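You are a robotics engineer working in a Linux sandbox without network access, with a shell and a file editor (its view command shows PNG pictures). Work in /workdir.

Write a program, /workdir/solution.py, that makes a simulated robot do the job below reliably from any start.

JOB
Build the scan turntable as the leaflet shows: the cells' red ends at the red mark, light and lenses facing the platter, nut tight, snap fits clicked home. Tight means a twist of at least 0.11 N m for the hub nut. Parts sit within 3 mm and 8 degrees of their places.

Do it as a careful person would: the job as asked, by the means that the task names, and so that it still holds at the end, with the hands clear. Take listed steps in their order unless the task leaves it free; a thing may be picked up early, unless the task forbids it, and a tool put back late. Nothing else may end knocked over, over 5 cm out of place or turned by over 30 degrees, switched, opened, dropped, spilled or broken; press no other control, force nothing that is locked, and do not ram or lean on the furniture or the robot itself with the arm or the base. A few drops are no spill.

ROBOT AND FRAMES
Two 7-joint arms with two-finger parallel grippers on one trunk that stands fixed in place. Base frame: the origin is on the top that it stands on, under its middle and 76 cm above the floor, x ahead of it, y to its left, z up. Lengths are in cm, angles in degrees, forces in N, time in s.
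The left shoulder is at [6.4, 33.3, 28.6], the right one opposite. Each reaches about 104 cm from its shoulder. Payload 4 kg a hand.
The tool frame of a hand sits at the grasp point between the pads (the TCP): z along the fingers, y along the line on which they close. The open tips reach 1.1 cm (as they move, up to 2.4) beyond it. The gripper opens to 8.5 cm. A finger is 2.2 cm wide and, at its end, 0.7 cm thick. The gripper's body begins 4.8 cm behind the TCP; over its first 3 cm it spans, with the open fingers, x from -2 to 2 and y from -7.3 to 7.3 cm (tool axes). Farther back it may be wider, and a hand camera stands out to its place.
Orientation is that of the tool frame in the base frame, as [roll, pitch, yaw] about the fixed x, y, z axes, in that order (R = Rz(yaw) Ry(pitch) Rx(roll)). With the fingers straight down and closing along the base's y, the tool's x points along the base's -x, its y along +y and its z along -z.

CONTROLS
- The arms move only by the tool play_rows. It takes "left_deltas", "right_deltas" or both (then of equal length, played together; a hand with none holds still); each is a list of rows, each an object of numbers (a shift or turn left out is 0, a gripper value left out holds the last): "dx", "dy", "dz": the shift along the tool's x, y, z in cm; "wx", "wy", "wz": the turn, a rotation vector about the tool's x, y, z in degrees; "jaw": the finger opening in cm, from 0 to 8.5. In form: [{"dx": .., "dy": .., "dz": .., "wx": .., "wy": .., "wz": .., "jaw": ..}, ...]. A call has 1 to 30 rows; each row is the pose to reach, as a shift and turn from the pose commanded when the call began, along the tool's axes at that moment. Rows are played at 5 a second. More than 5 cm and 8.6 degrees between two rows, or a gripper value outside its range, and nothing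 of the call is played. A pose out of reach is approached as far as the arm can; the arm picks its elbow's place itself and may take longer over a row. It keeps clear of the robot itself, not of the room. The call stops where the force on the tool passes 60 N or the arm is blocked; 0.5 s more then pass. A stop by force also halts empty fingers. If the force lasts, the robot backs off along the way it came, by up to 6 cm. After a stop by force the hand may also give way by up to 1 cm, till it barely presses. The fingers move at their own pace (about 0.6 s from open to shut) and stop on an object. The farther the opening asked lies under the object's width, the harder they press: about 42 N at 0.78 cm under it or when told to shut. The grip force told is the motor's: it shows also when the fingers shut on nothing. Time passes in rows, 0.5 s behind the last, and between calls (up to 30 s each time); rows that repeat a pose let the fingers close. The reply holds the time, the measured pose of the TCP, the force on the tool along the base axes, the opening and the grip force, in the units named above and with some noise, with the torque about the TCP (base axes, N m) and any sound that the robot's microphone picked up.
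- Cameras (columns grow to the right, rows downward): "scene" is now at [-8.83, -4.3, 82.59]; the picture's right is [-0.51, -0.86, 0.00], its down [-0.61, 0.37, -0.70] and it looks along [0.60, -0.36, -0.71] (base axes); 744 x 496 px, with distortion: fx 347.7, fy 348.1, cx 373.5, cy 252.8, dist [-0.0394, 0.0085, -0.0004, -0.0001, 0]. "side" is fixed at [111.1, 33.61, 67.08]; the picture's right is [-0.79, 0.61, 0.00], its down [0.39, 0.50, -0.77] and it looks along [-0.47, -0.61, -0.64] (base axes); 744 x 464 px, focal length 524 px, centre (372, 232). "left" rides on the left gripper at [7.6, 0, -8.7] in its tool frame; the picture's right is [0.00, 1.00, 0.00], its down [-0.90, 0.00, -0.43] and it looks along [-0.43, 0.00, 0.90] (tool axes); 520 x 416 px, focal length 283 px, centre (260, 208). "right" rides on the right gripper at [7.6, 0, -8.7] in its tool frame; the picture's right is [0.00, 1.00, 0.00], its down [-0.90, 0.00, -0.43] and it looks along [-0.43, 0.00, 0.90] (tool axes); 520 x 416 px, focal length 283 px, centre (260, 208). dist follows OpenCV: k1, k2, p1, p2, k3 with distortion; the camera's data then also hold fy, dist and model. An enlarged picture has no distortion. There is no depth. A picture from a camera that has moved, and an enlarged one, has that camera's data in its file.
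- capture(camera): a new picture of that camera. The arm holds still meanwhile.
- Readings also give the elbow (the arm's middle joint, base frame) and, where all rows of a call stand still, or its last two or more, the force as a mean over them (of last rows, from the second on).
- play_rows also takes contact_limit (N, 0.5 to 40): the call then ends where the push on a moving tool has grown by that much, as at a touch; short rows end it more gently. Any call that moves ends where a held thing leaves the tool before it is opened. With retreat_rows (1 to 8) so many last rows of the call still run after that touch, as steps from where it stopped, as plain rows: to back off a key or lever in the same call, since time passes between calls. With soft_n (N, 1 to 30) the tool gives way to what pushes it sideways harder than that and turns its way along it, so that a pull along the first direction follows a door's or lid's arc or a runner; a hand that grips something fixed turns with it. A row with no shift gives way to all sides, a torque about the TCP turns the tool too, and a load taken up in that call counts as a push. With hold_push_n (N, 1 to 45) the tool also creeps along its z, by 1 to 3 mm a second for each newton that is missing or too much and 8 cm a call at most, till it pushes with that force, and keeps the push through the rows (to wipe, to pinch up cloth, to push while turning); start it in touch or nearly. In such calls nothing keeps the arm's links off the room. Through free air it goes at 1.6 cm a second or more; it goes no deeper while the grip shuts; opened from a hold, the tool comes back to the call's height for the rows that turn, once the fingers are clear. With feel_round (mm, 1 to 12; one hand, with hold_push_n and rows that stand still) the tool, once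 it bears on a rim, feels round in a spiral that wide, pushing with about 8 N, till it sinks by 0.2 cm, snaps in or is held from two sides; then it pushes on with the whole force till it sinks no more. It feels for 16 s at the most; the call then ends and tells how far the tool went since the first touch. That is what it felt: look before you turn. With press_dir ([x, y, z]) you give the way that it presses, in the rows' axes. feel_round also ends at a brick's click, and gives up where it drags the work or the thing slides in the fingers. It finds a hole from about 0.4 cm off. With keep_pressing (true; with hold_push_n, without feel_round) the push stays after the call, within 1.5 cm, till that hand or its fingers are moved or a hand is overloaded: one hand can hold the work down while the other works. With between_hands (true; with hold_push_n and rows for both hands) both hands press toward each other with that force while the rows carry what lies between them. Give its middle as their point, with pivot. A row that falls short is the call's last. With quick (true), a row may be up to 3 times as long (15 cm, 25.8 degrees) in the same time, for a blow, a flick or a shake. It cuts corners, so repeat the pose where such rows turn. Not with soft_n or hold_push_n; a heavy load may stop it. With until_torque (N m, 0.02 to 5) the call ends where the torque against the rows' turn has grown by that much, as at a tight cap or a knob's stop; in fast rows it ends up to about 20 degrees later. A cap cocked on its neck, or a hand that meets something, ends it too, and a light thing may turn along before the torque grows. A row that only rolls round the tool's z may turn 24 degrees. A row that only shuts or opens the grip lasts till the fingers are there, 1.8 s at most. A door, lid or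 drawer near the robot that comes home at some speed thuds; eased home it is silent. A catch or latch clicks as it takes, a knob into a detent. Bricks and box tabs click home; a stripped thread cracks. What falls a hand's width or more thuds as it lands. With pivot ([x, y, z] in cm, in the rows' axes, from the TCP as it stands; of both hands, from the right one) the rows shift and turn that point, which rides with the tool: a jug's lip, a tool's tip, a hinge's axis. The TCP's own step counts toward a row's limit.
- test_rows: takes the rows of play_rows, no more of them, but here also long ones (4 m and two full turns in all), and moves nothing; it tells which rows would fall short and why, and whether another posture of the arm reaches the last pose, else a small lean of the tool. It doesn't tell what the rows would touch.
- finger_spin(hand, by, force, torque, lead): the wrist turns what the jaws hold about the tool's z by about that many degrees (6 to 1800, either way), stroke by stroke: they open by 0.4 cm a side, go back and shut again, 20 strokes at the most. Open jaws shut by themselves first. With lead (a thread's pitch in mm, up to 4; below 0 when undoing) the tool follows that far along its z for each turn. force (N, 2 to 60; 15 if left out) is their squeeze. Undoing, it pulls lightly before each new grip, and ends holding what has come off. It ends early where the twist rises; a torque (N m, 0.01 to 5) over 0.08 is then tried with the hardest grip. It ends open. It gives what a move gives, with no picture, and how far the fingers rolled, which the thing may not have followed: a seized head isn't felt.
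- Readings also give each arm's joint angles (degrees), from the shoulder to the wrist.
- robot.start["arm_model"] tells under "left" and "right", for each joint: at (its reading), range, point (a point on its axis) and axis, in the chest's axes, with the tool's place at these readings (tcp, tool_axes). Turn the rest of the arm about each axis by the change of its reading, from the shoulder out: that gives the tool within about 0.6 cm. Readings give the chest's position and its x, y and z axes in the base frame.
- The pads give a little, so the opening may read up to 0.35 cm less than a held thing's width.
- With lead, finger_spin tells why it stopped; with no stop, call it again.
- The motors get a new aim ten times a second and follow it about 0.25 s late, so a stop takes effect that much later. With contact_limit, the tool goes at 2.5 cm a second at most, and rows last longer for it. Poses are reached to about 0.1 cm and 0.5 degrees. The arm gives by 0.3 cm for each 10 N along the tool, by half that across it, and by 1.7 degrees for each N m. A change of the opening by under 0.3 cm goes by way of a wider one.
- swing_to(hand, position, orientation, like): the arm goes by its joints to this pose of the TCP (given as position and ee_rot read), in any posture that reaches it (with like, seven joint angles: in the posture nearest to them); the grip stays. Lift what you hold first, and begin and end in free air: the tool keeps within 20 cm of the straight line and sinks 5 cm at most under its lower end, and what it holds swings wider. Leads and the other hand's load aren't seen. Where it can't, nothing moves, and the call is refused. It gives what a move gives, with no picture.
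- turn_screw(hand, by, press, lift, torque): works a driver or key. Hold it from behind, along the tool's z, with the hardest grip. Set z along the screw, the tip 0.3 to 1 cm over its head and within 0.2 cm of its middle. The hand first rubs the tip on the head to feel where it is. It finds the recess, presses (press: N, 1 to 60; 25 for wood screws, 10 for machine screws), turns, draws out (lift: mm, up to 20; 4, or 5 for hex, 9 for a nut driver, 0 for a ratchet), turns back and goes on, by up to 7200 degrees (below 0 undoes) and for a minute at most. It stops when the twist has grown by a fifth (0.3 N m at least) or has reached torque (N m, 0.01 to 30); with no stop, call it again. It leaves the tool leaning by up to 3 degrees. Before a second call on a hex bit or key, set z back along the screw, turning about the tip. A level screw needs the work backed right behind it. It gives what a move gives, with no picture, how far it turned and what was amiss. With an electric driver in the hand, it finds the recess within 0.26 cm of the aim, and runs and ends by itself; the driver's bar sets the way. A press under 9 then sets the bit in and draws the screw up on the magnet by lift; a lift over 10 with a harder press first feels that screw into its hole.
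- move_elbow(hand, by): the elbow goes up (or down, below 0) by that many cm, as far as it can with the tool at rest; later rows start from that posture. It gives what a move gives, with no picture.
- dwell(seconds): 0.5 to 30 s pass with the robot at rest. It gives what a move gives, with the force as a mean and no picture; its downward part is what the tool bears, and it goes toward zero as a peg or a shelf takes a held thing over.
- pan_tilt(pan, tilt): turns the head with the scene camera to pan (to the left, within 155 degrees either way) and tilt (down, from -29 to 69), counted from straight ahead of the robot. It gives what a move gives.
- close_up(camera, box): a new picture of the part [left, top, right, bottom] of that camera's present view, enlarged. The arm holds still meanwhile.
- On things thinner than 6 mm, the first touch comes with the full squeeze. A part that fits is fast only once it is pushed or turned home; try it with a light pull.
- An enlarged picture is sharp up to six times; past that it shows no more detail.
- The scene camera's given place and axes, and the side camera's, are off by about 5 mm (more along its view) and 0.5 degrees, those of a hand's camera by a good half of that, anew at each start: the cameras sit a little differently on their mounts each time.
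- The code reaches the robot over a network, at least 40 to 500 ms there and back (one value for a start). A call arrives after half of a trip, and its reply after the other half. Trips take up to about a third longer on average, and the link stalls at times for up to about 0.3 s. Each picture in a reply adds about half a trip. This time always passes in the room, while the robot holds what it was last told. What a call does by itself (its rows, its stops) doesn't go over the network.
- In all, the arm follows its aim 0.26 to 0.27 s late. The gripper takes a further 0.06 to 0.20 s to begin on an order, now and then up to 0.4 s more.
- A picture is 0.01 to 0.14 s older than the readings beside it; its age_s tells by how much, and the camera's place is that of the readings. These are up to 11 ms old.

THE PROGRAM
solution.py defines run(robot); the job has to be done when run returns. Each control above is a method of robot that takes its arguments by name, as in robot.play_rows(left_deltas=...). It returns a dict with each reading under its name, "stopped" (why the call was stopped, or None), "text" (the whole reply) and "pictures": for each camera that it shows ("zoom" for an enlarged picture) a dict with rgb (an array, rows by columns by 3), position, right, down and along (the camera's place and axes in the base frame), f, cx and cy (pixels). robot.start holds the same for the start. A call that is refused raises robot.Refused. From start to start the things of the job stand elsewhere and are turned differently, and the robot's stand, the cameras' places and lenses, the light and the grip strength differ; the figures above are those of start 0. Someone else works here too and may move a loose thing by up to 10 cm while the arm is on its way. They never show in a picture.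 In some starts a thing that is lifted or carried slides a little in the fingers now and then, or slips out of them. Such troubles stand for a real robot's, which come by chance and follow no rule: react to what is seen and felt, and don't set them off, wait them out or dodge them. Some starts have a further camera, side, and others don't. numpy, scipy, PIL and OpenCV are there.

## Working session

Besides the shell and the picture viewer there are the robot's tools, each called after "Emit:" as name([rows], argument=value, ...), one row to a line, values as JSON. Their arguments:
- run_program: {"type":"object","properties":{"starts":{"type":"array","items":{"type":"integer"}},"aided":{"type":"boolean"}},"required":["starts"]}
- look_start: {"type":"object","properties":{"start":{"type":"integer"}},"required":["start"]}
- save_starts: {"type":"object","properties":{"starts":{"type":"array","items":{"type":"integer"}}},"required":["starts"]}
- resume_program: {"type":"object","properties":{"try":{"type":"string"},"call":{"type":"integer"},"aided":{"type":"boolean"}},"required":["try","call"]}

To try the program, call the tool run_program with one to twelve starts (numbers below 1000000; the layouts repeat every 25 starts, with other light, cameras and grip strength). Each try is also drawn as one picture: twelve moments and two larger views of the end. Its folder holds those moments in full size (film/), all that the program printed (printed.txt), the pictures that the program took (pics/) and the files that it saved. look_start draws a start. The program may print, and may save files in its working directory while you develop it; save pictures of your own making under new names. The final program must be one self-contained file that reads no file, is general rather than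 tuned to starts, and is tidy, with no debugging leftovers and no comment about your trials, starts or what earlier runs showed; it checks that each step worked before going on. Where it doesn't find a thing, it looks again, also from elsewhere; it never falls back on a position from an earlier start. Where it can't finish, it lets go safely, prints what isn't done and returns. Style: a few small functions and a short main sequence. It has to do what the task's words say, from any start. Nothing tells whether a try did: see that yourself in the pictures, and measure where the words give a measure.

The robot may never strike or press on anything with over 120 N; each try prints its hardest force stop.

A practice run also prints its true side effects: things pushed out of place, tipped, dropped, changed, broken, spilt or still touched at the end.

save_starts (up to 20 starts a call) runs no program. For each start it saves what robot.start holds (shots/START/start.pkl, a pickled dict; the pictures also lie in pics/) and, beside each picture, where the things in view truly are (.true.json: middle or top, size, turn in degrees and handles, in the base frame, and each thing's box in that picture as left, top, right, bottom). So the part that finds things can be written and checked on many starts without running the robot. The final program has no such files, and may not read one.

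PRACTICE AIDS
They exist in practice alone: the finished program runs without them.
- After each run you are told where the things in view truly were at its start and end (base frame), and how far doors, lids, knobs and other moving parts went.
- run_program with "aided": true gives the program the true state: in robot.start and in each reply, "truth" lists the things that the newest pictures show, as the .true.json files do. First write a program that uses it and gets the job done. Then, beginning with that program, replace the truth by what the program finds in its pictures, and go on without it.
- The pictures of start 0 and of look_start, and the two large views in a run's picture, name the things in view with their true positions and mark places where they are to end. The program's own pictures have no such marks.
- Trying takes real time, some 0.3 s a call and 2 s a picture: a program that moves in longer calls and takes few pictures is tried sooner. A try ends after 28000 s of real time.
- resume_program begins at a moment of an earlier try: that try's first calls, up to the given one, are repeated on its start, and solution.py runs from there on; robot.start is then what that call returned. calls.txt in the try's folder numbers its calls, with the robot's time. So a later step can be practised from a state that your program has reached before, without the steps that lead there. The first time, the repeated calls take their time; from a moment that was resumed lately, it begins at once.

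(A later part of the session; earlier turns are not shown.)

```bash
cd /workdir; cat src/a_geometry.py src/b_kit.py
```

```text
"""Builds the scan turntable from its loose parts, in the leaflet's order.

The hand camera finds the base and the parts by matching edge models of them. Each part is
looked at closely, gripped, seen again in the fingers, felt into its seat and checked there.
Lengths are in cm, angles in degrees, forces in N; a pose is a 4 x 4 matrix.
"""
import contextlib
import functools
import itertools
import re
from dataclasses import dataclass, replace

import cv2
import numpy as np
from numpy.lib.stride_tricks import sliding_window_view
from scipy import ndimage
from scipy.spatial.transform import Rotation


class Setback(Exception):
    """A step did not work out; it may be tried anew."""


class Lost(Setback):
    """A part is nowhere to be seen."""


# ---------------------------------------------------------------- poses

UP = np.array([0.0, 0.0, 1.0])
DOWN = np.diag([-1.0, 1.0, -1.0, 1.0])


def norm(v):
    return np.linalg.norm(v, axis=-1)


def unit(v):
    return np.asarray(v, float) / np.maximum(norm(v), 1e-12)[..., None]


def angle(a, b):
    return np.degrees(np.arccos(np.clip((unit(a) * unit(b)).sum(-1), -1, 1)))


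def pose(place=(0, 0, 0), turn=(0, 0, 0)):
    T = np.eye(4)
    T[:3, :3] = cv2.Rodrigues(np.radians(np.array(turn, float)))[0]
    T[:3, 3] = place
    return T


def shift(x=0, y=0, z=0):
    return pose((x, y, z))


def spin(degrees):
    return pose(turn=(0, 0, degrees))


def pitch(degrees):
    return pose(turn=(0, degrees, 0))


def placed(T, place):
    """The pose T, turned as it is, at another place."""
    return pose(np.asarray(place) - T[:3, 3]) @ T


def inv(T):
    return np.linalg.inv(T)


def apply(T, points):
    return np.asarray(points, float) @ T[:3, :3].T + T[:3, 3]


def rotvec(T):
    return Rotation.from_matrix(T[:3, :3]).as_rotvec(degrees=True)


def swing(a, b):
    """The rotation vector that takes direction a to direction b the shortest way."""
    return unit(np.cross(a, b)) * angle(a, b)


def between(A, B, share):
    step = inv(A) @ B
    return A @ pose(step[:3, 3] * share, rotvec(step) * share)


def straight(A, B, step):
    """Poses along the line from A to B, a row apart."""
    way = inv(A) @ B
    count = int(np.ceil(max(norm(way[:3, 3]) / step, norm(rotvec(way)) / 8, 1e-6)))
    return [between(A, B, (i + 1) / count) for i in range(count)]


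# ---------------------------------------------------------------- shapes

class Solid:
    """A convex body between two outlines of equally many corners."""

    def __init__(self, lower, upper, colour, smooth=False):
        self.lower, self.upper = np.array(lower, float), np.array(upper, float)
        self.colour, self.smooth = colour, smooth

    def moved(self, T):
        return Solid(apply(T, self.lower), apply(T, self.upper), self.colour, self.smooth)

    def planes(self):
        """Outward normals and offsets of the sides, the bottom and the top."""
        low, up = self.lower, self.upper
        axis = unit(np.cross(low[1] - low[0], low[2] - low[1]))
        normals = np.vstack([unit(np.cross(np.roll(low, -1, 0) - low, up - low)), -axis, axis])
        return normals, (normals * np.vstack([low, low[0], up[0]])).sum(1)

    def edges(self):
        """Both ends of each edge, the normals beside it, and whether it shows as outline only."""
        low, up, count = self.lower, self.upper, len(self.lower)
        normals = self.planes()[0]
        side, (bottom, top) = normals[:count], normals[count:, None].repeat(count, 1)
        sharp = np.zeros(count, bool)
        if norm(up[0] - low[0]) < 2 * PAINT:
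            return [(up, np.roll(up, -1, 0), top, top, sharp)]
        return [(up, np.roll(up, -1, 0), top, side, sharp),
                (low, np.roll(low, -1, 0), bottom, side, sharp),
                (low, up, np.roll(side, 1, 0), side, sharp | self.smooth)]

    def surface(self, gap):
        """Points spread evenly over the faces."""
        low, up = self.lower, self.upper
        low2, up2 = np.roll(low, -1, 0), np.roll(up, -1, 0)
        a, b, c = (np.vstack(x) for x in zip((low, low2, up), (up2, up, low2),
                                             (0 * low + low.mean(0), low, low2),
                                             (0 * up + up.mean(0), up, up2)))
        area = np.cumsum(norm(np.cross(b - a, c - a)) / 2) / gap ** 2
        k = np.arange(0.5, max(area[-1], 1))
        face = np.minimum(np.searchsorted(area, k), len(a) - 1)
        u, v = np.sqrt(k * 0.7548777 % 1)[:, None], (k * 0.5698403 % 1)[:, None]
        return a[face] + u * ((b - a)[face] + v * (c - b)[face])


PAINT = 0.01


def span(extent):
    return (-extent / 2, extent / 2) if np.isscalar(extent) else extent


def rectangle(x, y, z):
    (x0, x1), (y0, y1) = span(x), span(y)
    return [(x0, y0, z), (x1, y0, z), (x1, y1, z), (x0, y1, z)]


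def box(x, y, z, colour):
    return Solid(rectangle(x, y, z[0]), rectangle(x, y, z[1]), colour)


def cylinder(diameter, z, colour, top=None, at=(0, 0), corners=24):
    a = np.arange(corners) * 2 * np.pi / corners
    low, up = (np.c_[at[0] + d / 2 * np.cos(a), at[1] + d / 2 * np.sin(a), np.full(corners, h)]
               for d, h in zip((diameter, top or diameter), z))
    return Solid(low, up, colour, smooth=True)


def painted(z):
    """The height span of a mark, or a hole's mouth, on a face at height z."""
    return z, z + PAINT


def walls(x, y, z, thick, colour):
    (x0, x1), (y0, y1) = span(x), span(y)
    return [box((x0, x0 + thick), y, z, colour), box((x1 - thick, x1), y, z, colour),
            box(x, (y0, y0 + thick), z, colour), box(x, (y1 - thick, y1), z, colour)]


def moved(solids, T):
    return [solid.moved(T) for solid in solids]


class Model:
    """A thing made of solids, as points along its edges and on its faces."""

    def __init__(self, solids, gap=0.2):
        self.solids = solids
        edges = [edge for solid in solids for edge in solid.edges()]
        a, b, left, right, smooth = (np.concatenate(x) for x in zip(*edges))
        count = np.maximum(1, np.round(norm(b - a) / gap)).astype(int)
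        edge = np.repeat(np.arange(len(a)), count)
        share = np.concatenate([(np.arange(n) + 0.5) / n for n in count])
        self.points, self.along = a[edge] + (b - a)[edge] * share[:, None], unit(b - a)[edge]
        self.length = (norm(b - a) / count)[edge]
        self.left, self.right, self.smooth = left[edge], right[edge], smooth[edge]
        faces = [solid.surface(1.5 * gap) for solid in solids]
        self.surface = np.vstack(faces)
        self.palette, colours = np.unique([solid.colour for solid in solids], return_inverse=True)
        self.colours = np.repeat(colours, [len(face) for face in faces])
        self.corners = np.vstack([ring for solid in solids for ring in (solid.lower, solid.upper)])
        self.first_corner = np.cumsum([0] + [2 * len(solid.lower) for solid in solids[:-1]])
        self.cloud = np.vstack([self.points, self.surface])
        normals, offsets = zip(*(solid.planes() for solid in solids))
        self.normals, self.offsets = np.vstack(normals), np.concatenate(offsets)
        self.first = np.cumsum([0] + [len(o) for o in offsets[:-1]])
        self.middle = (self.cloud.min(0) + self.cloud.max(0)) / 2
        self.radius = norm(self.cloud - self.middle).max()

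    def holds(self, points, margin=0):
        """Which points lie in a solid."""
        outside = np.maximum.reduceat(points @ self.normals.T - self.offsets, self.first, 1)
        return (outside < margin).any(1)

    def hides(self, points, eye):
        """Which points lie in or behind a solid, seen from the eye."""
        start = self.normals @ eye - self.offsets + 0.004
        slope = (points - eye) @ self.normals.T
        cross = -start / np.where(abs(slope) < 1e-9, 1e-9, slope)
        enter = np.maximum.reduceat(np.where(slope < 0, cross, -np.inf), self.first, 1)
        leave = np.minimum.reduceat(np.where(slope >= 0, cross, np.inf), self.first, 1)
        return ((enter < leave) & (enter < 1) & (leave > 0)).any(1)

    def edges_seen(self, eye, most):
        left, right = (((eye - self.points) * n).sum(1) > 0 for n in (self.left, self.right))
        i = np.flatnonzero(np.where(self.smooth, left ^ right, left | right))
        i = i[::1 + len(i) // (2 * most)]
        return i[~self.hides(self.points[i], eye)]

    def surface_seen(self, eye, most):
        i = np.arange(0, len(self.surface), 1 + len(self.surface) // (2 * most))
        return i[~self.hides(self.surface[i], eye)]
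# ---------------------------------------------------------------- the kit

MAT_TOP = 0.9
ROUND = 48
LYING, TUMBLED = (pitch(90),), (pitch(90), pitch(-90), pose(turn=(90, 0, 0)),
                                pose(turn=(-90, 0, 0)))


@dataclass
class Hold:
    """Where the pads may take a part: how wide it is there, the point that they must cover,
    how far beyond it they reach at least and at best, and the axis along which they close."""
    width: float
    point: tuple
    depth: tuple
    axis: str = 'y'


@dataclass(eq=False)
class Kind:
    """A kind of part. Its frame lies under its middle, with z along its axis."""
    name: str
    model: Model
    colour: str
    folds: int                  # in so many turns about z it is the same
    holds: tuple = ()
    entry: float = 0            # so far over its seat it meets the build
    snap: float = 0             # the push that clicks it home
    short: float = 0            # it is let go so far over its seat, and pressed from above
    top: tuple = None           # where, from its seat, shut fingers may press on it
    rests: tuple = (np.eye(4),)  # the ways it is likely to lie, the right one first


@dataclass(eq=False)
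class Thing:
    kind: Kind
    pose: np.ndarray
    score: float = 0
    fast: bool = False          # it has clicked home, or is tight
    missed: tuple = ()          # the poses of the tool that failed to take it

    @property
    def middle(self):
        return apply(self.pose, self.kind.model.middle)

    @property
    def cloud(self):
        return apply(self.pose, self.kind.model.cloud)


def fork(gap, width, floor, height):
    return [box(0.6, (-width / 2, -gap / 2), (0, height), 'black'),
            box(0.6, (gap / 2, width / 2), (0, height), 'black'),
            box(0.6, width, (0, floor), 'black')]


def base_solids():
    solids = [box((-18, 12), 13.9, (-1.2, 0), 'pale'),
              cylinder(2, (0, 1.33), 'metal'), cylinder(1, (1.33, 4.6), 'metal'),
              cylinder(0.58, (4.6, 5.9), 'metal', corners=12),
              *walls((-17.47, -11.04), 13.02, (0, 2.2), 0.3, 'grey'),
              *walls((-9.66, -5.83), 5.13, (0, 0.5), 0.3, 'black'),
              *walls((8.07, 10.97), 2.9, (0, 2.35), 0.42, 'black')]
    for turn, radius in itertools.product((0, 120, 240), (3.83, 5.8)):
        solids += moved(fork(0.7, 1.27, 0.93, 1.8), spin(turn) @ shift(radius))
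    for x in (-16.06, -12.45):
        solids += [cylinder(1, (0, 0.38), 'black', at=(x, -3.61), corners=12),
                   cylinder(0.39, (0.38, 1.3), 'metal', at=(x, -3.61), corners=8)]
        for y in (0.8, 4.01):
            solids += moved(fork(1.5, 2.08, 0.25, 1.1), shift(x, y))
    return solids


def mouth(diameter):
    """The mouth of a bore in a part's foot."""
    return cylinder(diameter, painted(0), 'hole').moved(pitch(180))


def turned(colour, *profile):
    """A round body through these diameters and heights, bored for a shaft."""
    return [mouth(0.66), *(cylinder(lower, (bottom, top), colour, top=upper)
                           for (lower, bottom), (upper, top) in itertools.pairwise(profile)
                           if top > bottom)]


def shaft(bottom, top):
    return [cylinder(0.62, (bottom, top - 0.2), 'metal', corners=12),
            cylinder(0.62, (top - 0.2, top), 'metal', top=0.33, corners=12)]


def stud(x, z):
    return [box((x - 0.49, x + 0.49), 0.98, (z, z + 0.65), 'metal'),
            Solid(rectangle((x - 0.49, x + 0.49), 0.98, z + 0.65),
                  rectangle((x - 0.35, x + 0.35), 0.7, z + 0.92), 'metal')]


def arrow(z):
    return [(-2.07, 0, z), (-0.58, -1.08, z), (-0.58, 1.08, z)]


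PILLAR = Kind('arm', Model([cylinder(11, (0, 36), 'pale', corners=12)], 5), 'pale', ROUND)
BASE = Kind('base', Model(base_solids(), 0.4), 'pale', 1)
CARD = Kind(
    'control card',
    Model([box(5, 4, (0, 0.16), 'green'), box(1.52, 1.52, (0.16, 1.44), 'metal'),
           cylinder(0.9, (1.44, 2.18), 'metal'), *shaft(2.18, 3.28),
           *(cylinder(0.56, painted(0.16), 'hole', at=(x, 0)) for x in (-1.8, 1.8))]),
    'green', 2, [Hold(1.6, (0, 0, 1), (0, 0.55), axis) for axis in 'xy'], entry=0.9)
CELL = Kind(
    'cell',
    Model([cylinder(1.38, (-2.45, 1.37), 'green'), cylinder(1.38, (1.37, 2.38), 'red'),
           cylinder(0.5, (2.38, 2.5), 'hole')]),
    'green', ROUND, [*(Hold(1.38, (0, 0, z), (0.22, 0.45)) for z in (0, -1.4, 1.4)),
                     Hold(4.95, (0, 0, 0), (0.22, 0.45), 'z')],
    entry=0.9, snap=12, top=(0, 0, 0.69), rests=LYING)
COVER = Kind(
    'cover',
    Model([box(5.7, 12.3, (0, 0.62), 'blue'), box(6.35, 12.95, (0.62, 0.87), 'blue'),
           box(1.15, (0.05, 4.35), (0.87, 2.45), 'blue'),
           cylinder(1.26, painted(0.87), 'hole', at=(0, -3.6))], 0.3),
    'blue', 1, [Hold(1.24, (0, 1.6, 1.7), (0, 0.65), 'x')], entry=2.0, snap=10, top=(0, 1.2, 2.45))
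KNOB = Kind(
    'knob', Model(turned('yellow', (2.2, 0), (2.2, 1.28), (2.16, 1.66), (1.88, 1.82)), 0.15),
    'yellow', ROUND, [Hold(2.2, (0, 0, 0.95), (0, 0.6))], entry=1.0, snap=5, short=0.4, top=(0, 0, 1.8),
    rests=(np.eye(4), *LYING))
MOTOR = Kind(
    'motor',
    Model([box(3.1, 4.22, (0, 1.8), 'grey'), cylinder(1.15, (1.8, 1.93), 'metal'),
           *shaft(1.93, 3)]),
    'grey', 2, [Hold(4.4, (0, 0, 1.25), (0, 0.5)),
                *(Hold(3.2, (0, y, 1.25), (0, 0.5), 'x') for y in (0, -1, 1))],
    entry=0.6, snap=8, top=(0, 0, 3))
WHEEL = Kind(
    'drive wheel', Model(turned('red', (2.4, 0), (2.4, 1.34), (1.77, 1.71)), 0.15),
    'red', ROUND, [Hold(2.4, (0, 0, 0.85), (0, 0.6))], entry=1.1, snap=5, short=0.4, top=(0, 0, 1.71),
    rests=(np.eye(4), *LYING))
BUSH = Kind(
    'bush',
    Model([cylinder(2.6, (0, 1), 'yellow'), cylinder(1.12, painted(1), 'hole'), mouth(1.12)], 0.15),
    'yellow', ROUND, [Hold(2.6, (0, 0, 0.6), (0, 0.4))], entry=4.6)
ROLLER = Kind(
    'roller',
    Model([cylinder(2.17, (-0.6, 0.6), 'pale'), cylinder(0.6, (-1.35, 1.35), 'metal')], 0.15),
    'pale', ROUND, [Hold(2.17, (0, 0, 0), (0.25, 0.5)), Hold(2.7, (0, 0, 0), (0.3, 0.7), 'z')],
    entry=1.7, rests=LYING)
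PLATTER = Kind(
    'platter',
    Model([cylinder(12.95, (0, 0.62), 'black', corners=48), cylinder(5, (0.62, 1.43), 'black'),
           cylinder(3.9, (1.43, 2.22), 'black'), cylinder(1.13, painted(2.22), 'hole')], 0.3),
    'black', ROUND, [Hold(5, (0, 0, 1.05), (0, 0.3)), Hold(3.9, (0, 0, 1.85), (0, 0.3))],
    entry=3.6)
NUT = Kind(
    'nut',
    Model(turned('grey', (1.33, 0), (1.33, 0.42), (2.36, 0.42), (2.36, 1.4), (2.35, 1.76),
                 (2.07, 1.94)), 0.15),
    'grey', ROUND, [Hold(2.36, (0, 0, 1.1), (0, 0.55))], entry=0.7, rests=(np.eye(4), *LYING))
STAGE = Kind(
    'stage', Model([cylinder(5, (0, 3.35), 'grey', corners=36), mouth(4.1)]),
    'grey', ROUND, [Hold(5, (0, 0, 2.4), (0, 1.1))], entry=2.8, snap=8, top=(0, 0, 3.35))
MAST = Kind(
    'mast',
    Model([box(1.98, 1.98, (0, 12.5), 'metal'), box((-3.55, -0.99), 1.41, (7.58, 8.23), 'metal'),
           *stud(0, 12.5), *stud(-2.4, 8.23)], 0.25),
    'metal', 1, [Hold(1.98, (0, 0, z), (0, 1), axis)
                 for z, axis in ((11, 'y'), (11, 'x'), (8.5, 'y'), (6, 'y'), (5.5, 'x'))],
    entry=2.4, snap=10, top=(0, 0, 13.42), rests=(np.eye(4), *TUMBLED))
LIGHT = Kind(
    'light',
    Model([box(1.78, 4.8, (0, 2), 'black'), box((-0.85, -0.3), 4.25, painted(2), 'pale'),
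           box((-0.98, -0.89), 4.25, (0.22, 1.78), 'grey')], 0.15),
    'black', 1, [Hold(4.8, (0, 0, 1.2), (0, 0.8)),
                 *(Hold(1.87, (-0.05, y, 1.2), (0, 0.8), 'x') for y in (0, -1.4, 1.4))],
    entry=1.0, snap=8, top=(0, 0, 2))
HEAD = Kind(
    'camera head',
    Model([box(2.4, 5.38, (0, 1.02), 'blue'), Solid(arrow(3.48), arrow(3.48 + PAINT), 'pale'),
           Solid(rectangle(2.4, 5.38, 1.02), rectangle((-2.61, 1.18), 5.38, 3.48), 'blue')]),
    'blue', 1, [Hold(5.38, (-0.2, 0, 2.4), (0, 1.2)),
                *(Hold(3.8, (-0.71, y, 3), (0, 0.7), 'x') for y in (0, -1.4, 1.4))],
    entry=1.0, snap=8, top=(0, 0, 3.48))

# The leaflet's steps: each part, what it goes on, and its seat in the frame of that.
STEPS = [(CARD, BASE, shift(-14.25, -3.61, 0.4)),
         *((CELL, BASE, shift(-14.24, y, 1.05) @ pitch(90)) for y in (0.8, 4.01)),
         (COVER, BASE, shift(-14.24, 0, 1.6)),
         (KNOB, CARD, shift(z=2.2)),
         (MOTOR, BASE, shift(-7.75)),
         (WHEEL, MOTOR, shift(z=1.93)),
         (BUSH, BASE, shift(z=1.33)),
         *((ROLLER, BASE, spin(turn) @ shift(4.81, 0, 1.2) @ pitch(90)) for turn in (0, 120, 240)),
         (PLATTER, BASE, shift(z=2.33)),
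         (NUT, BASE, shift(z=5.2)),
         (STAGE, BASE, shift(z=3.78)),
         (MAST, BASE, shift(9.48)),
         (LIGHT, MAST, shift(-2.52, 0, 8.23)),
         (HEAD, MAST, shift(z=12.5))]
```

```bash
cd /workdir; cat src/c_vision.py
```

```text
# ---------------------------------------------------------------- seeing

MOUNT = pose((7.6, 0, -8.7), (0, -25.5, 0)) @ spin(90)
BINS = 8

# For each colour: its hue (log red/green, log blue/green), the spread of both, and the span of
# its brightness beside that of the picture's light places.
COLOURS = {'red': ((0.95, -0.27), (0.25, 0.25), (0, 9)),
           'green': ((-0.62, -0.38), (0.22, 0.22), (0, 9)),
           'blue': ((-0.22, 0.26), (0.14, 0.14), (0, 9)),
           'yellow': ((0.18, -1.0), (0.12, 0.45), (0, 9)),
           'wood': ((0.35, -0.68), (0.12, 0.24), (0, 9)),
           'mat': ((-0.03, -0.02), (0.13, 0.16), (0, 9)),
           'pale': ((0.02, -0.03), (0.1, 0.15), (0.6, 9)),
           'grey': ((0.02, 0), (0.1, 0.15), (0.2, 9)),
           'black': ((0.02, 0), (0.15, 0.2), (0, 0.62)),
           'metal': ((0.12, -0.2), (0.2, 0.4), (0, 9)),
           'hole': ((0, 0), (9, 9), (0, 9))}


def tip(opening):
    """How far the finger tips reach beyond the tool's centre."""
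    return np.interp(opening, (0, 1.5, 2.5, 4, 6, 8.5), (2.39, 2.43, 2.4, 2.23, 1.88, 1.08))


@functools.lru_cache(None)
def fingers(opening):
    """The fingers as they stand in the camera's way, in the tool's frame."""
    end, pad = tip(opening) + 0.1, opening / 2
    finger = [box(2.3, (pad - 0.08, pad + 0.8), (end - 4, end), 'black'),
              box(2.4, (pad - 0.08, pad + 1.5), (end - 5.5, end - 1.9), 'black'),
              Solid(rectangle(3.9, (0.5, 6.2), -7), rectangle(3.9, (pad, pad + 2), end - 5), 'black')]
    return Kind('fingers', Model(finger + moved(finger, spin(180)), 3), 'black', 2)


def hue(rgb):
    light = np.log(np.asarray(rgb, np.float32) + 6)
    return light[..., ::2] - light[..., 1:2]


class Camera:
    """A hand camera: its place on the tool, and how it shows a neutral grey."""

    def __init__(self):
        self.mount, self.cast = MOUNT, np.zeros(2, np.float32)


class View:
    """A picture, with the pose of the tool that took it."""

    def __init__(self, picture, camera, tool, opening):
        self.rgb, self.focal = picture['rgb'], picture['f']
        self.centre = np.array([picture['cx'], picture['cy']]) - 0.5
        self.size = np.array(self.rgb.shape[1::-1])
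        self.camera, self.tool = camera, tool
        self.fingers = Thing(fingers(round(opening, 1)), tool)
        self.level = float(np.percentile(self.rgb[::8, ::8].mean(2), 85))

    @property
    def pose(self):
        return self.tool @ self.camera.mount

    @property
    def eye(self):
        return self.pose[:3, 3]

    def project(self, points):
        q = apply(inv(self.pose), points)
        return q[..., :2] / np.maximum(q[..., 2:], 0.1) * self.focal + self.centre

    def inside(self, pixels):
        return ((pixels > 2) & (pixels < self.size - 3)).all(-1)

    def scale(self, point):
        """Pixels to the cm at that point."""
        return self.focal / max(apply(inv(self.pose), point)[2], 1)

    def ground(self, pixels, height):
        """Where the rays through these pixels come down to that height."""
        rays = np.insert((pixels - self.centre) / self.focal, 2, 1, -1) @ self.pose[:3, :3].T
        return self.eye + rays * (height - self.eye[2]) / np.minimum(rays[..., 2:], -0.05)

    def shows(self, points, others=()):
        """Which points lie in the picture, behind neither the fingers nor other things."""
        shown = self.inside(self.project(points))
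        for thing in (self.fingers, *others):
            model, rays = thing.kind.model, unit(points - self.eye)
            near = shown & (norm(np.cross(thing.middle - self.eye, rays)) < model.radius)
            if near.any():
                back = inv(thing.pose)
                shown[near] = ~model.hides(apply(back, points[near]), apply(back, self.eye))
        return shown

    def covered(self, things, margin):
        """The mask of the pixels that these things or the fingers cover."""
        mask = np.zeros(self.rgb.shape[:2], np.uint8)
        for thing in (self.fingers, *things):
            model, rim = thing.kind.model, 1 + int(2 * margin * min(self.scale(thing.middle), 50))
            corners = apply(thing.pose, model.corners)
            ahead, pixels = (corners - self.eye) @ self.pose[:3, 2] > 0.1, self.project(corners)
            if self.inside(pixels).any() or ahead.all() and self.inside(pixels.mean(0)):
                for i in np.split(np.arange(len(corners)), model.first_corner[1:]):
                    outline = cv2.convexHull(np.int32(pixels[i].clip(-9000, 9000)))
                    cv2.fillConvexPoly(mask, outline, 1)
                    cv2.polylines(mask, [outline], True, 1, rim)
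        return mask

    def open_at(self, pixels, things, margin=0.3):
        """Which of these pixels lie in the picture, and not on the fingers or these things."""
        return self.inside(pixels) & (sample(self.covered(things, margin), pixels) == 0)

    def likeness(self, rgb, colour):
        """From 0 to 1, how well these pixel values fit that colour."""
        middle, spread, (low, high) = np.float32(COLOURS[colour])
        off = (hue(rgb) - self.camera.cast - middle) / spread
        light = np.asarray(rgb, np.float32).mean(-1) / self.level
        return (np.exp(-(off ** 2).sum(-1) / 4)
                * np.clip(1 + 5 * np.minimum(light - low, high - light), 0, 1))


def sample(image, pixels):
    flat = pixels.reshape(-1, pixels.shape[-2], 2).astype(np.float32)
    found = cv2.remap(image, flat, None, cv2.INTER_LINEAR, borderMode=cv2.BORDER_REPLICATE)
    return found.reshape(pixels.shape[:-1] + image.shape[2:])


def contours(rgb):
    """For each pixel, how surely an edge runs there, and twice the angle across it."""
    light = np.log(np.asarray(rgb, np.float32) + 25)
    x, y = (cv2.Sobel(light, -1, *order, scale=0.125) for order in ((1, 0), (0, 1)))
    cos, sin = (x * x - y * y).mean(2), (2 * x * y).mean(2)
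    strength = np.hypot(cos, sin)
    return strength / (strength + 0.03 ** 2), np.arctan2(sin, cos)


class Patch:
    """A square of a view round a point, at a set scale, as maps to match a model against."""

    def __init__(self, view, model, point, half, scale, others):
        self.view, self.model, self.zoom = view, model, scale / view.scale(point)
        self.corner = view.project(point) - half * scale / self.zoom
        steps = np.arange(int(2 * half * scale)) / self.zoom
        pixels = np.dstack(np.meshgrid(steps, steps)) + self.corner
        rgb = sample(cv2.GaussianBlur(view.rgb, (0, 0), max(0.6, 0.6 / self.zoom)), pixels)
        blind = ~view.open_at(pixels, others, 0)
        sure, across = contours(rgb)
        facing = [sure * np.maximum(np.cos(across - 2 * np.pi * k / BINS), 0) ** 2
                  for k in range(BINS)]
        edges = [cv2.GaussianBlur(cv2.dilate(f, np.ones((3, 3))), (0, 0), 0.8) for f in facing]
        self.edges = np.where(blind, 0.25, edges - 0.3 * cv2.blur(sure, (7, 7)))
        self.colours = np.where(blind, 0.6, [view.likeness(rgb, name) for name in model.palette])

    def place(self, points):
        return (self.view.project(points) - self.corner) * self.zoom

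    def scores(self, T, reach):
        """How well the model fits, from the pose T shifted by up to so many pixels each way."""
        model, eye = self.model, apply(inv(T), self.view.eye)
        edge, face = model.edges_seen(eye, 80), model.surface_seen(eye, 30)
        at = self.place(apply(T, model.points[edge]))
        along = self.place(apply(T, model.points[edge] + 0.05 * model.along[edge])) - at
        bins = np.round(np.arctan2(along[:, 0], -along[:, 1]) / np.pi * BINS).astype(int) % BINS
        colour = slid(self.colours, model.colours[face], self.place(apply(T, model.surface[face])),
                      np.ones(len(face)), reach)
        return (0.2 + 0.8 * colour) * slid(self.edges, bins, at, model.length[edge] * norm(along),
                                           reach)


def slid(maps, layers, places, weights, reach):
    """The weighted mean of the maps at these places, for each shift of them all within reach."""
    windows = sliding_window_view(maps, (2 * reach + 1,) * 2, axis=(1, 2))
    u, v = np.clip(np.round(places).astype(int) - reach, 0, windows.shape[1] - 1).T
    return np.tensordot(np.float32(weights / max(weights.sum(), 1e-9)), windows[layers, v, u], 1)


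@functools.lru_cache(None)
def turns_of(kind, ways=1, lean=0):
    """Orientations that cover a kind's first ways of lying, leaning by up to so many degrees."""
    step, rests = 18 if lean else 12, kind.rests[:ways]
    leans = [np.eye(4)] + [spin(a) @ pitch(tilt) @ spin(-a) for tilt in range(18, lean + 1, 18)
                           for a in np.arange(0, 360, 20 / np.sin(np.radians(min(tilt, 170))))]
    turns = np.array([tilt @ spin(a) @ rest for tilt in leans for rest in rests
                      for a in range(0, 360, step)])
    marks = np.c_[turns[:, :3, 2], turns[:, :3, 0] * (kind.folds < ROUND)]
    twin, keep = marks * [1, 1, 1, *[1 - 2 * (kind.folds == 2)] * 3], np.ones(len(turns), bool)
    for i in range(len(turns)):
        if keep[i]:
            alike = np.minimum(norm(marks[i + 1:] - marks[i]), norm(twin[i + 1:] - marks[i]))
            keep[i + 1:] &= alike > np.radians(0.8 * step)
    return turns[keep]


def search(views, kind, turns, point, reach, heights, others=(), count=3):
    """The best few poses within reach of a point, with the lowest corner at one of the heights."""
    model = kind.model
    scale, level = min(28 / model.radius, 12), np.mean(heights)
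    half = 1.3 * (model.radius + 1.4 * reach + np.ptp(heights) / 2) + 3 / scale
    steps = np.arange(-int(reach * scale), int(reach * scale) + 1) / scale
    shifts = np.stack(np.meshgrid(steps, steps, heights - level), -1).reshape(-1, 3)
    patches = [Patch(view, model, point, half, scale, others) for view in views]
    moves = [np.round(p.place(point + shifts) - p.place(point)).astype(int) for p in patches]
    reaches = [min(abs(move).max(), int(half * scale) - 2) for move in moves]
    cells = [np.clip(move + far, 0, 2 * far) @ [1, 2 * far + 1] for move, far in zip(moves, reaches)]
    found = []
    for turn in turns:
        low = apply(turn, model.points)[:, 2].min() - apply(turn, model.middle)[2]
        T = placed(turn, [*point[:2], level - low]) @ shift(*-model.middle)
        total = sum(patch.scores(T, far).ravel()[cell]
                    for patch, far, cell in zip(patches, reaches, cells)) / len(views)
        found.append(Thing(kind, pose(shifts[total.argmax()]) @ T, total.max()))
    distinct = []
    for thing in sorted(found, key=lambda thing: -thing.score):
        if len(distinct) < count and all(misfit(thing, other.pose)[1] > 25 for other in distinct):
            distinct.append(thing)
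    return distinct


def likenesses(kind, T):
    """All the poses in which a part looks as it does in T; a round one has its y level first."""
    if kind.folds == ROUND:
        T = T @ spin(np.degrees(np.arctan2(T[2, 1], T[2, 0])))
    return np.array([T @ spin(360 * k / kind.folds) for k in range(kind.folds)])


def upset(kind, T):
    """By how many degrees a part in the pose T is tipped from the way it sits in the build."""
    return abs(angle(T[:3, 2], UP) - angle(kind.rests[0][:3, 2], UP))


def mistakes(thing):
    """The orientations that a thing's own may easily have been taken for."""
    turns = (0,) if thing.kind.folds == ROUND else (0, 90, 180, 270)
    return [thing.pose @ pitch(flip) @ spin(turn) for flip in (0, 180) for turn in turns]


def misfit(thing, T):
    """How far, in cm and degrees, a thing is from the pose T, its symmetry allowed for."""
    kind, step = thing.kind, inv(T) @ thing.pose
    if kind.folds == ROUND:
        turn = angle(step[:3, 2], UP)
        turn = min(turn, 180 - turn) if kind is ROLLER else turn
    else:
        turn = min(norm(rotvec(step @ spin(180 * k))) for k in range(kind.folds))
    return norm(thing.middle - apply(T, kind.model.middle)), turn


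def match(view, thing, reach, others):
    """For the edge points in view: where they are, the direction across the edge, how far
    that way the picture shows an edge, how clearly, and the length that each stands for."""
    model, T = thing.kind.model, thing.pose
    i = model.edges_seen(apply(inv(T), view.eye), 600)
    i = i[view.shows(apply(T, model.points[i]), others)]
    points = apply(T, model.points[i])
    if not len(i):
        return points, points, *np.zeros((3, 0))
    at, scale = view.project(points), view.scale(points.mean(0))
    along = view.project(apply(T, model.points[i] + 0.02 * model.along[i])) - at
    length, along = model.length[i] * np.minimum(norm(along) / (0.02 * scale), 1), unit(along)
    across = np.c_[-along[:, 1], along[:, 0]]
    grain = max(1, view.focal / 700)
    wide = max(1.5 * grain, reach * scale)
    steps = np.arange(-int(3 * wide / grain) - 3, int(3 * wide / grain) + 4) * grain / 2
    smooth = cv2.GaussianBlur(view.rgb.astype(np.float32), (0, 0), 0.8 * grain)
    profile = np.log(25 + sum(sample(smooth, (at + k * grain * along)[:, None]
                                     + steps[:, None] * across[:, None]) for k in (-2, 0, 2)) / 3)
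    slope = norm(np.gradient(profile, axis=1)) * 2 / np.sqrt(3)
    inner = slope[:, 1:-1]
    peaks = (inner >= slope[:, :-2]) & (inner > slope[:, 2:])
    j = np.argmax(peaks * np.sqrt(inner) * np.exp(-(steps[1:-1] / wide) ** 2 / 2), 1) + 1
    a, b, c = (slope[np.arange(len(j)), j + k] for k in (-1, 0, 1))
    off = steps[j] + np.clip((a - c) / np.minimum(a - 2 * b + c, -1e-9), -1, 1) * grain / 4
    normals = np.c_[across, -(across * (at - view.centre)).sum(1) / view.focal]
    depth = apply(inv(view.pose), points)[:, 2]
    return (points, normals @ view.pose[:3, :3].T, off * depth / view.focal,
            b * b / (b * b + 0.02 ** 2), length)


FREE = (1, 1, 1, 20, 20, 20)
LEVEL = (1, 1, 1, 0.01, 0.01, 5)
FLAT = (1, 1, 0.001, 0.01, 0.01, 3)
CLOSE_FIT = (0.4, 0.3, 0.2, 0.15, 0.1, 0.07, 0.05, 0.05)


def fit(views, thing, reaches, others=(), leeway=FREE, pivot=None, camera=None):
    """The thing, moved until its edges lie on those of the pictures. The leeway is how far it
    may plausibly shift, and turn about its middle or a pivot. A given camera is set right too."""
    frame, moved_by = pose(thing.middle if pivot is None else pivot), np.zeros(12)
    leeway = np.r_[leeway, [0.3] * 3 + [0.5] * 3 if camera else [1e-4] * 6]
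    first, mount = inv(frame) @ thing.pose, camera and camera.mount
    thing = Thing(thing.kind, thing.pose)
    for reach in reaches:
        normal, right = np.diag(leeway ** -2.0), -moved_by / leeway ** 2
        for view in views:
            points, across, off, clear, length = match(view, thing, reach, others)
            rows = [np.c_[across @ F[:3, :3], np.radians(np.cross(points - F[:3, 3], across))
                          @ F[:3, :3]] for F in (frame, view.pose)]
            rows = np.c_[rows[0], -rows[1]]
            weights = clear * length / (1 + (2 * off / reach) ** 2) / 0.03 ** 2
            normal, right = normal + rows.T * weights @ rows, right + rows.T * weights @ off
        moved_by += np.linalg.solve(normal, right)
        thing.pose = frame @ pose(moved_by[:3], moved_by[3:6]) @ first
        if camera:
            camera.mount = mount @ pose(moved_by[6:9], moved_by[9:])
    thing.score = np.mean([agreement(view, thing, others) for view in views])
    return thing


def levelled(thing):
    """The thing, tipped the least way that lets it stand or lie level."""
    axes = likenesses(thing.kind, thing.pose)[0, :3, :3].T
    upmost = max([*axes, *-axes], key=lambda axis: axis[2])
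    return Thing(thing.kind, pose(thing.middle, swing(upmost, UP)) @ pose(-thing.middle) @ thing.pose)


def fit_resting(views, guess, others):
    """The best fit from a guess; a level one unless the pictures clearly speak against it."""
    free = fit(views, guess, CLOSE_FIT, others)
    level = fit(views, levelled(free), CLOSE_FIT[2:], others, LEVEL)
    best = level if level.score > free.score - 0.02 else free
    if best.kind is BUSH and upset(BUSH, best.pose) > 90:
        best.pose = best.pose @ shift(z=1) @ pitch(180)
    return best


def agreement(view, thing, others=()):
    """From 0 to 1, how well a picture bears out the thing's edges and colours."""
    model, near = thing.kind.model, max(0.06, 1.2 / view.scale(thing.middle))
    _, _, off, clear, length = match(view, thing, near, others)
    face = model.surface_seen(apply(inv(thing.pose), view.eye), 100)
    face = face[view.shows(apply(thing.pose, model.surface[face]), others)]
    if length.sum() < 1 or not len(face):
        return 0
    rgb = sample(view.rgb, view.project(apply(thing.pose, model.surface[face])))
    colour = np.choose(model.colours[face], [view.likeness(rgb, c) for c in model.palette]).mean()
    return np.average(clear * np.exp(-(off / near) ** 2 / 2), weights=length) * (0.2 + 0.8 * colour)


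def colour_cast(views, base):
    """The hue in which the views show the plate of the base, which is a neutral grey."""
    plate = apply(base.pose, [(x, y, 0) for x in range(-9, 11) for y in (-6, 6)])
    return np.median(np.vstack([hue(sample(view.rgb, view.project(plate)))[view.shows(plate)]
                                for view in views]), axis=0)


def spots(view, kind, height, others, most):
    """The points at that height under which the picture has outlines and the kind's colour."""
    size = np.sort(np.ptp(kind.model.cloud, axis=0))[1] * view.scale(view.ground(view.size / 2, 0))
    rgb = cv2.GaussianBlur(view.rgb, (0, 0), 1)[::2, ::2]
    free = 1 - view.covered(others, 0.3)[::2, ::2]
    sure, across = contours(rgb)
    layers = sure, sure * np.cos(across), sure * np.sin(across), view.likeness(rgb, kind.colour)
    total, cos, sin, colour = (ndimage.gaussian_filter(ndimage.uniform_filter(
        layer * free, int(0.6 * size)), size / 12) for layer in layers)
    hope = np.sqrt(np.maximum(total - np.hypot(cos, sin), 0)) * colour * free
    v, u = np.nonzero((hope == ndimage.maximum_filter(hope, int(size / 3) + 3)) & (hope > 0.025))
    best = np.argsort(-hope[v, u])[:most]
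    return view.ground(2.0 * np.c_[u[best], v[best]], height)
```

```bash
cd /workdir; cat src/d_bench.py
```

```text
# ---------------------------------------------------------------- the bench

GRID = 0.125
BENCH_CORNER, BENCH_CELLS = np.array([-72.0, -40.0]), (720, 1152)


def grown(grid, cm):
    size = 2 * int(round(cm / GRID)) + 1
    shape = cv2.MORPH_ELLIPSE if cm < 1.5 else cv2.MORPH_RECT
    return cv2.dilate(grid, cv2.getStructuringElement(shape, (size, size)))


def opened(mask, cm):
    return grown(1 - grown(np.uint8(~mask), cm / 2), cm / 2) > 0


def depth_in(mask):
    """For each cell of the mask, the distance to its border."""
    return cv2.distanceTransform(np.uint8(mask), cv2.DIST_L2, 3) * GRID


def hull(mask):
    outline = cv2.convexHull(cv2.findNonZero(np.uint8(mask)))
    return cv2.fillConvexPoly(np.zeros(mask.shape, np.uint8), outline, 1)


def squared(mask):
    """The upright rectangle that most of the mask's border runs along."""
    lines = [mask.any(1), mask.any(0)]
    rows, columns = (slice(int(np.median(m.argmax(0))), len(m) - int(np.median(m[::-1].argmax(0))))
                     for m in (mask[:, lines[1]], mask[lines[0]].T))
    result = np.zeros_like(mask)
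    result[rows, columns] = True
    return result


class Bench:
    """Maps of the bench round the base: where the mat lies, and where unknown things stand."""

    def __init__(self, base, views, pillars):
        self.frame, self.pillars = placed(base.pose, base.pose[:3, 3] * [1, 1, 0]), pillars
        seen, wood = np.zeros((2, *BENCH_CELLS), np.uint8)
        for view in views:
            window, pixels, rgb = self.plan_view(view)
            shown = view.open_at(pixels, [])
            seen[window] |= shown
            wood[window] |= shown & (view.likeness(rgb, 'wood') > 0.6)
        self.table = hull(opened(wood > 0, 0.7))
        patches = ndimage.label(opened((self.table & seen) > wood, 9))[0]
        patch = patches == patches[self.cells(base.middle)]
        self.mat = squared(patch | (hull(patch) > seen))
        self.clutter, self.seen = np.zeros((2, *BENCH_CELLS), bool)
        self.note(views, [base])

    def cells(self, points):
        """The rows and columns of the maps that lie under these points."""
        at = np.round((apply(inv(self.frame), points)[..., :2] - BENCH_CORNER) / GRID).astype(int)
        return at[..., 1].clip(0, BENCH_CELLS[0] - 1), at[..., 0].clip(0, BENCH_CELLS[1] - 1)

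    def places(self, rows, columns):
        x, y = BENCH_CORNER
        return apply(self.frame, np.stack([x + GRID * columns, y + GRID * rows,
                                           MAT_TOP + 0 * rows], -1))

    def floor(self, point):
        return MAT_TOP * self.mat[self.cells(point)]

    def plan_view(self, view):
        """The window of the maps that a view takes in, the pixels of its cells, their colours."""
        corners = view.ground(view.size * [[0, 0], [0, 1], [1, 0], [1, 1]], MAT_TOP)
        window = tuple(slice(i.min(), i.max() + 1) for i in self.cells(corners))
        pixels = view.project(self.places(*np.mgrid[window]))
        blur = max(0.8, 0.06 * view.scale(corners.mean(0)))
        return window, pixels, sample(cv2.GaussianBlur(view.rgb, (0, 0), blur), pixels)

    def note(self, views, things):
        """Maps anew what these views show: clutter stands where none of them shows bare ground."""
        framed, seen, bare = np.zeros((3, *BENCH_CELLS), bool)
        on_mat, on_table = depth_in(~self.mat) < 0.8, depth_in(self.mat) < 0.8
        for view in views:
            window, pixels, rgb = self.plan_view(view)
            shown = view.open_at(pixels, things + self.pillars)
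            framed[window] |= view.inside(pixels)
            seen[window] |= shown
            bare[window] |= shown & (on_mat[window] & (view.likeness(rgb, 'mat') > 0.5)
                                     | on_table[window] & (view.likeness(rgb, 'wood') > 0.5))
        odd = seen & ~bare & (self.table > 0)
        odd = np.where(on_table, opened(odd, 1.2), opened(odd, 0.25))
        taken = functools.reduce(self.stamp, things, np.zeros(BENCH_CELLS, np.float32))
        self.clutter[seen], self.seen = odd[seen], self.seen | seen
        self.clutter[(grown(taken, 0.25) > 0) | (grown(taken, 2) > 0) & framed & ~seen] = False

    def stamp(self, heights, thing):
        """Raises a height map by the solids of a thing."""
        for solid in thing.kind.model.solids:
            corners = apply(thing.pose, np.vstack([solid.lower, solid.upper]))
            rows, columns = self.cells(corners)
            window = heights[rows.min():rows.max() + 1, columns.min():columns.max() + 1]
            outline = cv2.convexHull(np.int32(np.c_[columns - columns.min(), rows - rows.min()]))
            np.maximum(window, cv2.fillConvexPoly(np.zeros_like(window), outline,
                                                  corners[:, 2].max()), out=window)
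        return heights

    def bulky(self):
        """The mask of the clutter that is too long to be a part."""
        labels = ndimage.label(self.clutter)[0]
        sizes = [max(s.stop - s.start for s in box) for box in ndimage.find_objects(labels)]
        return np.array([0, *sizes])[labels] * GRID > 20

    def clutter_heights(self):
        """Unknown things are taken to be about as high as they are wide. Bulky ones, such as
        the leaflet's stand, are taken to rise steeply away from the mat."""
        high = grown(1 + 2 * depth_in(self.clutter), 4) * self.clutter
        bulky, away = self.bulky(), depth_in(~self.mat)
        if bulky.any():
            stand = bulky | ~self.seen & (grown(np.uint8(bulky), 8) > 0)
            high = np.maximum(high, stand * (1 + 1.7 * (away - away[bulky].min())))
        return np.float32(MAT_TOP * self.mat + np.minimum(high, 28))

    def terrain(self, things, least=0):
        heights = functools.reduce(self.stamp, (*things, *self.pillars), self.clutter_heights())
        return Terrain(self, heights, least)


class Terrain:
    """The height of everything on the bench, with a narrow and a wide margin round it."""

    def __init__(self, bench, heights, least):
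        self.bench, self.narrow = bench, grown(heights, 0.125)
        self.wide = np.maximum(grown(heights, 1.25), least)

    def above(self, points, wide=True):
        """By how much the lowest of these points clears what is under it."""
        heights = self.wide if wide else self.narrow
        return (points[..., 2] - heights[self.bench.cells(points)]).min(-1)

    def height(self, point):
        return self.wide[self.bench.cells(point)]

    def free_places(self, room):
        """Places on the mat or the table with so much bare room round them."""
        bench = self.bench
        bare = bench.seen & (self.narrow < MAT_TOP + 0.1)
        free = np.maximum(depth_in(bare & bench.mat), depth_in(bare & ~bench.mat & bench.table) - 1)
        places = bench.places(*(16 * i for i in np.nonzero(free[::16, ::16] > room)))
        return np.c_[places[:, :2], bench.floor(places)]


def shares(views, thing, others):
    """How much of the thing each view shows."""
    return np.array([view.shows(thing.cloud[::9], others).mean() for view in views])


def sunk(thing, bench, others):
    """Whether a thing reaches into the bench, or much of it lies within one of the others."""
    points = thing.cloud[::5]
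    return (points[:, 2].min() < bench.floor(points).min() - 0.4
            or any(other.kind.model.holds(apply(inv(other.pose), points), 0.1).mean() > 0.5
                   for other in others))


def merit(thing):
    """A thing's score, less a little if it would have had to topple over."""
    return thing.score * (1 - 0.15 * (upset(thing.kind, thing.pose) > 60))


def recognise(views, bench, guess, others, top):
    """The pose that a part near the guess, and not higher than top, has in close views of it."""
    kind, fits = guess.kind, [fit_resting(views, guess, others)]
    heights = np.arange(bench.floor(guess.cloud).min(), min(top, 15) + 0.6, 0.3)
    for enough, *ways in ((1, 1, 0), (0.55, len(kind.rests), 36), (0.45, 1, 180)):
        best = max(fits, key=merit)
        if best.score < enough:
            guesses = search(views, kind, [*mistakes(best), *turns_of(kind, *ways)], guess.middle,
                             2, heights)
            found = [fit_resting(views, guess, others) for guess in guesses]
            fits += [thing for thing in found if not sunk(thing, bench, others)]
    best = max(fits, key=merit)
    gap = best.cloud[:, 2].min() - bench.floor(best.middle)
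    return Thing(kind, shift(z=-gap * (abs(gap) < 0.27)) @ best.pose, best.score)


def apart(views, thing, others):
    """Whether a thing stands clear of the others, and is not just a second reading of one."""
    points, below = thing.cloud[::9], thing.middle - 100 * UP
    stacked = any(other.kind.model.hides(*(apply(inv(other.pose), p) for p in (points, below)))
                  .mean() > 0.35 for other in others)
    return not stacked and (shares(views, thing, others) >= 0.6 * shares(views, thing, []) - 0.1).all()


def sightings(views, bench, kind, known, thorough):
    """Poses in which a part of this kind may be at rest on the bench, the likeliest first."""
    lean = 36 if kind.model.radius < 2 else 18 if len(kind.rests) == 1 else 0
    turns = turns_of(kind, len(kind.rests), lean) if thorough else turns_of(kind)
    on_table, bulky, found, things = grown(bench.table, 0.5), bench.bulky(), [], []
    for view in views:
        for point in spots(view, kind, MAT_TOP + kind.model.middle[2], known, 6):
            if on_table[bench.cells(point)]:
                found += search([view], kind, turns, point, 1.2 + 0.5 * kind.model.radius,
                                [bench.floor(point)], known, count=2)
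    for thing in sorted(found, key=lambda thing: -thing.score)[:12]:
        shown = shares(views, thing, known)
        if shown.sum() > 0.7:
            thing = fit(list(itertools.compress(views, shown > 0.5 * shown.max())), thing,
                        (0.4, 0.3, 0.2, 0.15, 0.1), known, (1, 1, 0.3, 4, 4, 10))
            cell = bench.cells(thing.middle)
            thing.score = merit(thing) * on_table[cell] * (1 - 0.4 * bulky[cell])
            things.append(thing)
    return sorted(things, key=lambda thing: -thing.score)


def spot_base(views, kind):
    """The base, as one of the views shows it, or None."""
    guesses = [fit([view], guess, (1, 0.7, 0.5, 0.3, 0.2, 0.2), leeway=FLAT)
               for view in views for point in spots(view, BASE, 2, [], 8)
               for guess in search([view], kind, turns_of(BASE), point, 8, [MAT_TOP], count=1)]
    return max((guess for guess in guesses if guess.score > 0.42), key=merit, default=None)


def identify(views, bench, wanted, known):
    """Finds the wanted kinds of part on the bench, the large and plain ones first."""
    things, wanted, doubtful = [], list(wanted), []

    def adopt(candidates, least):
        for thing in sorted(candidates, key=lambda thing: -thing.score):
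            if thing.kind in wanted and thing.score > least and apart(views, thing, things):
                wanted.remove(thing.kind)
                things.append(thing)

    for thorough in (False, True):
        for kind in sorted(dict.fromkeys(wanted), key=lambda kind: -kind.model.radius):
            candidates = sightings(views, bench, kind, known + things, thorough)
            adopt(candidates, 0.6)
            doubtful += candidates
    adopt(doubtful, 0.3)
    return things
```

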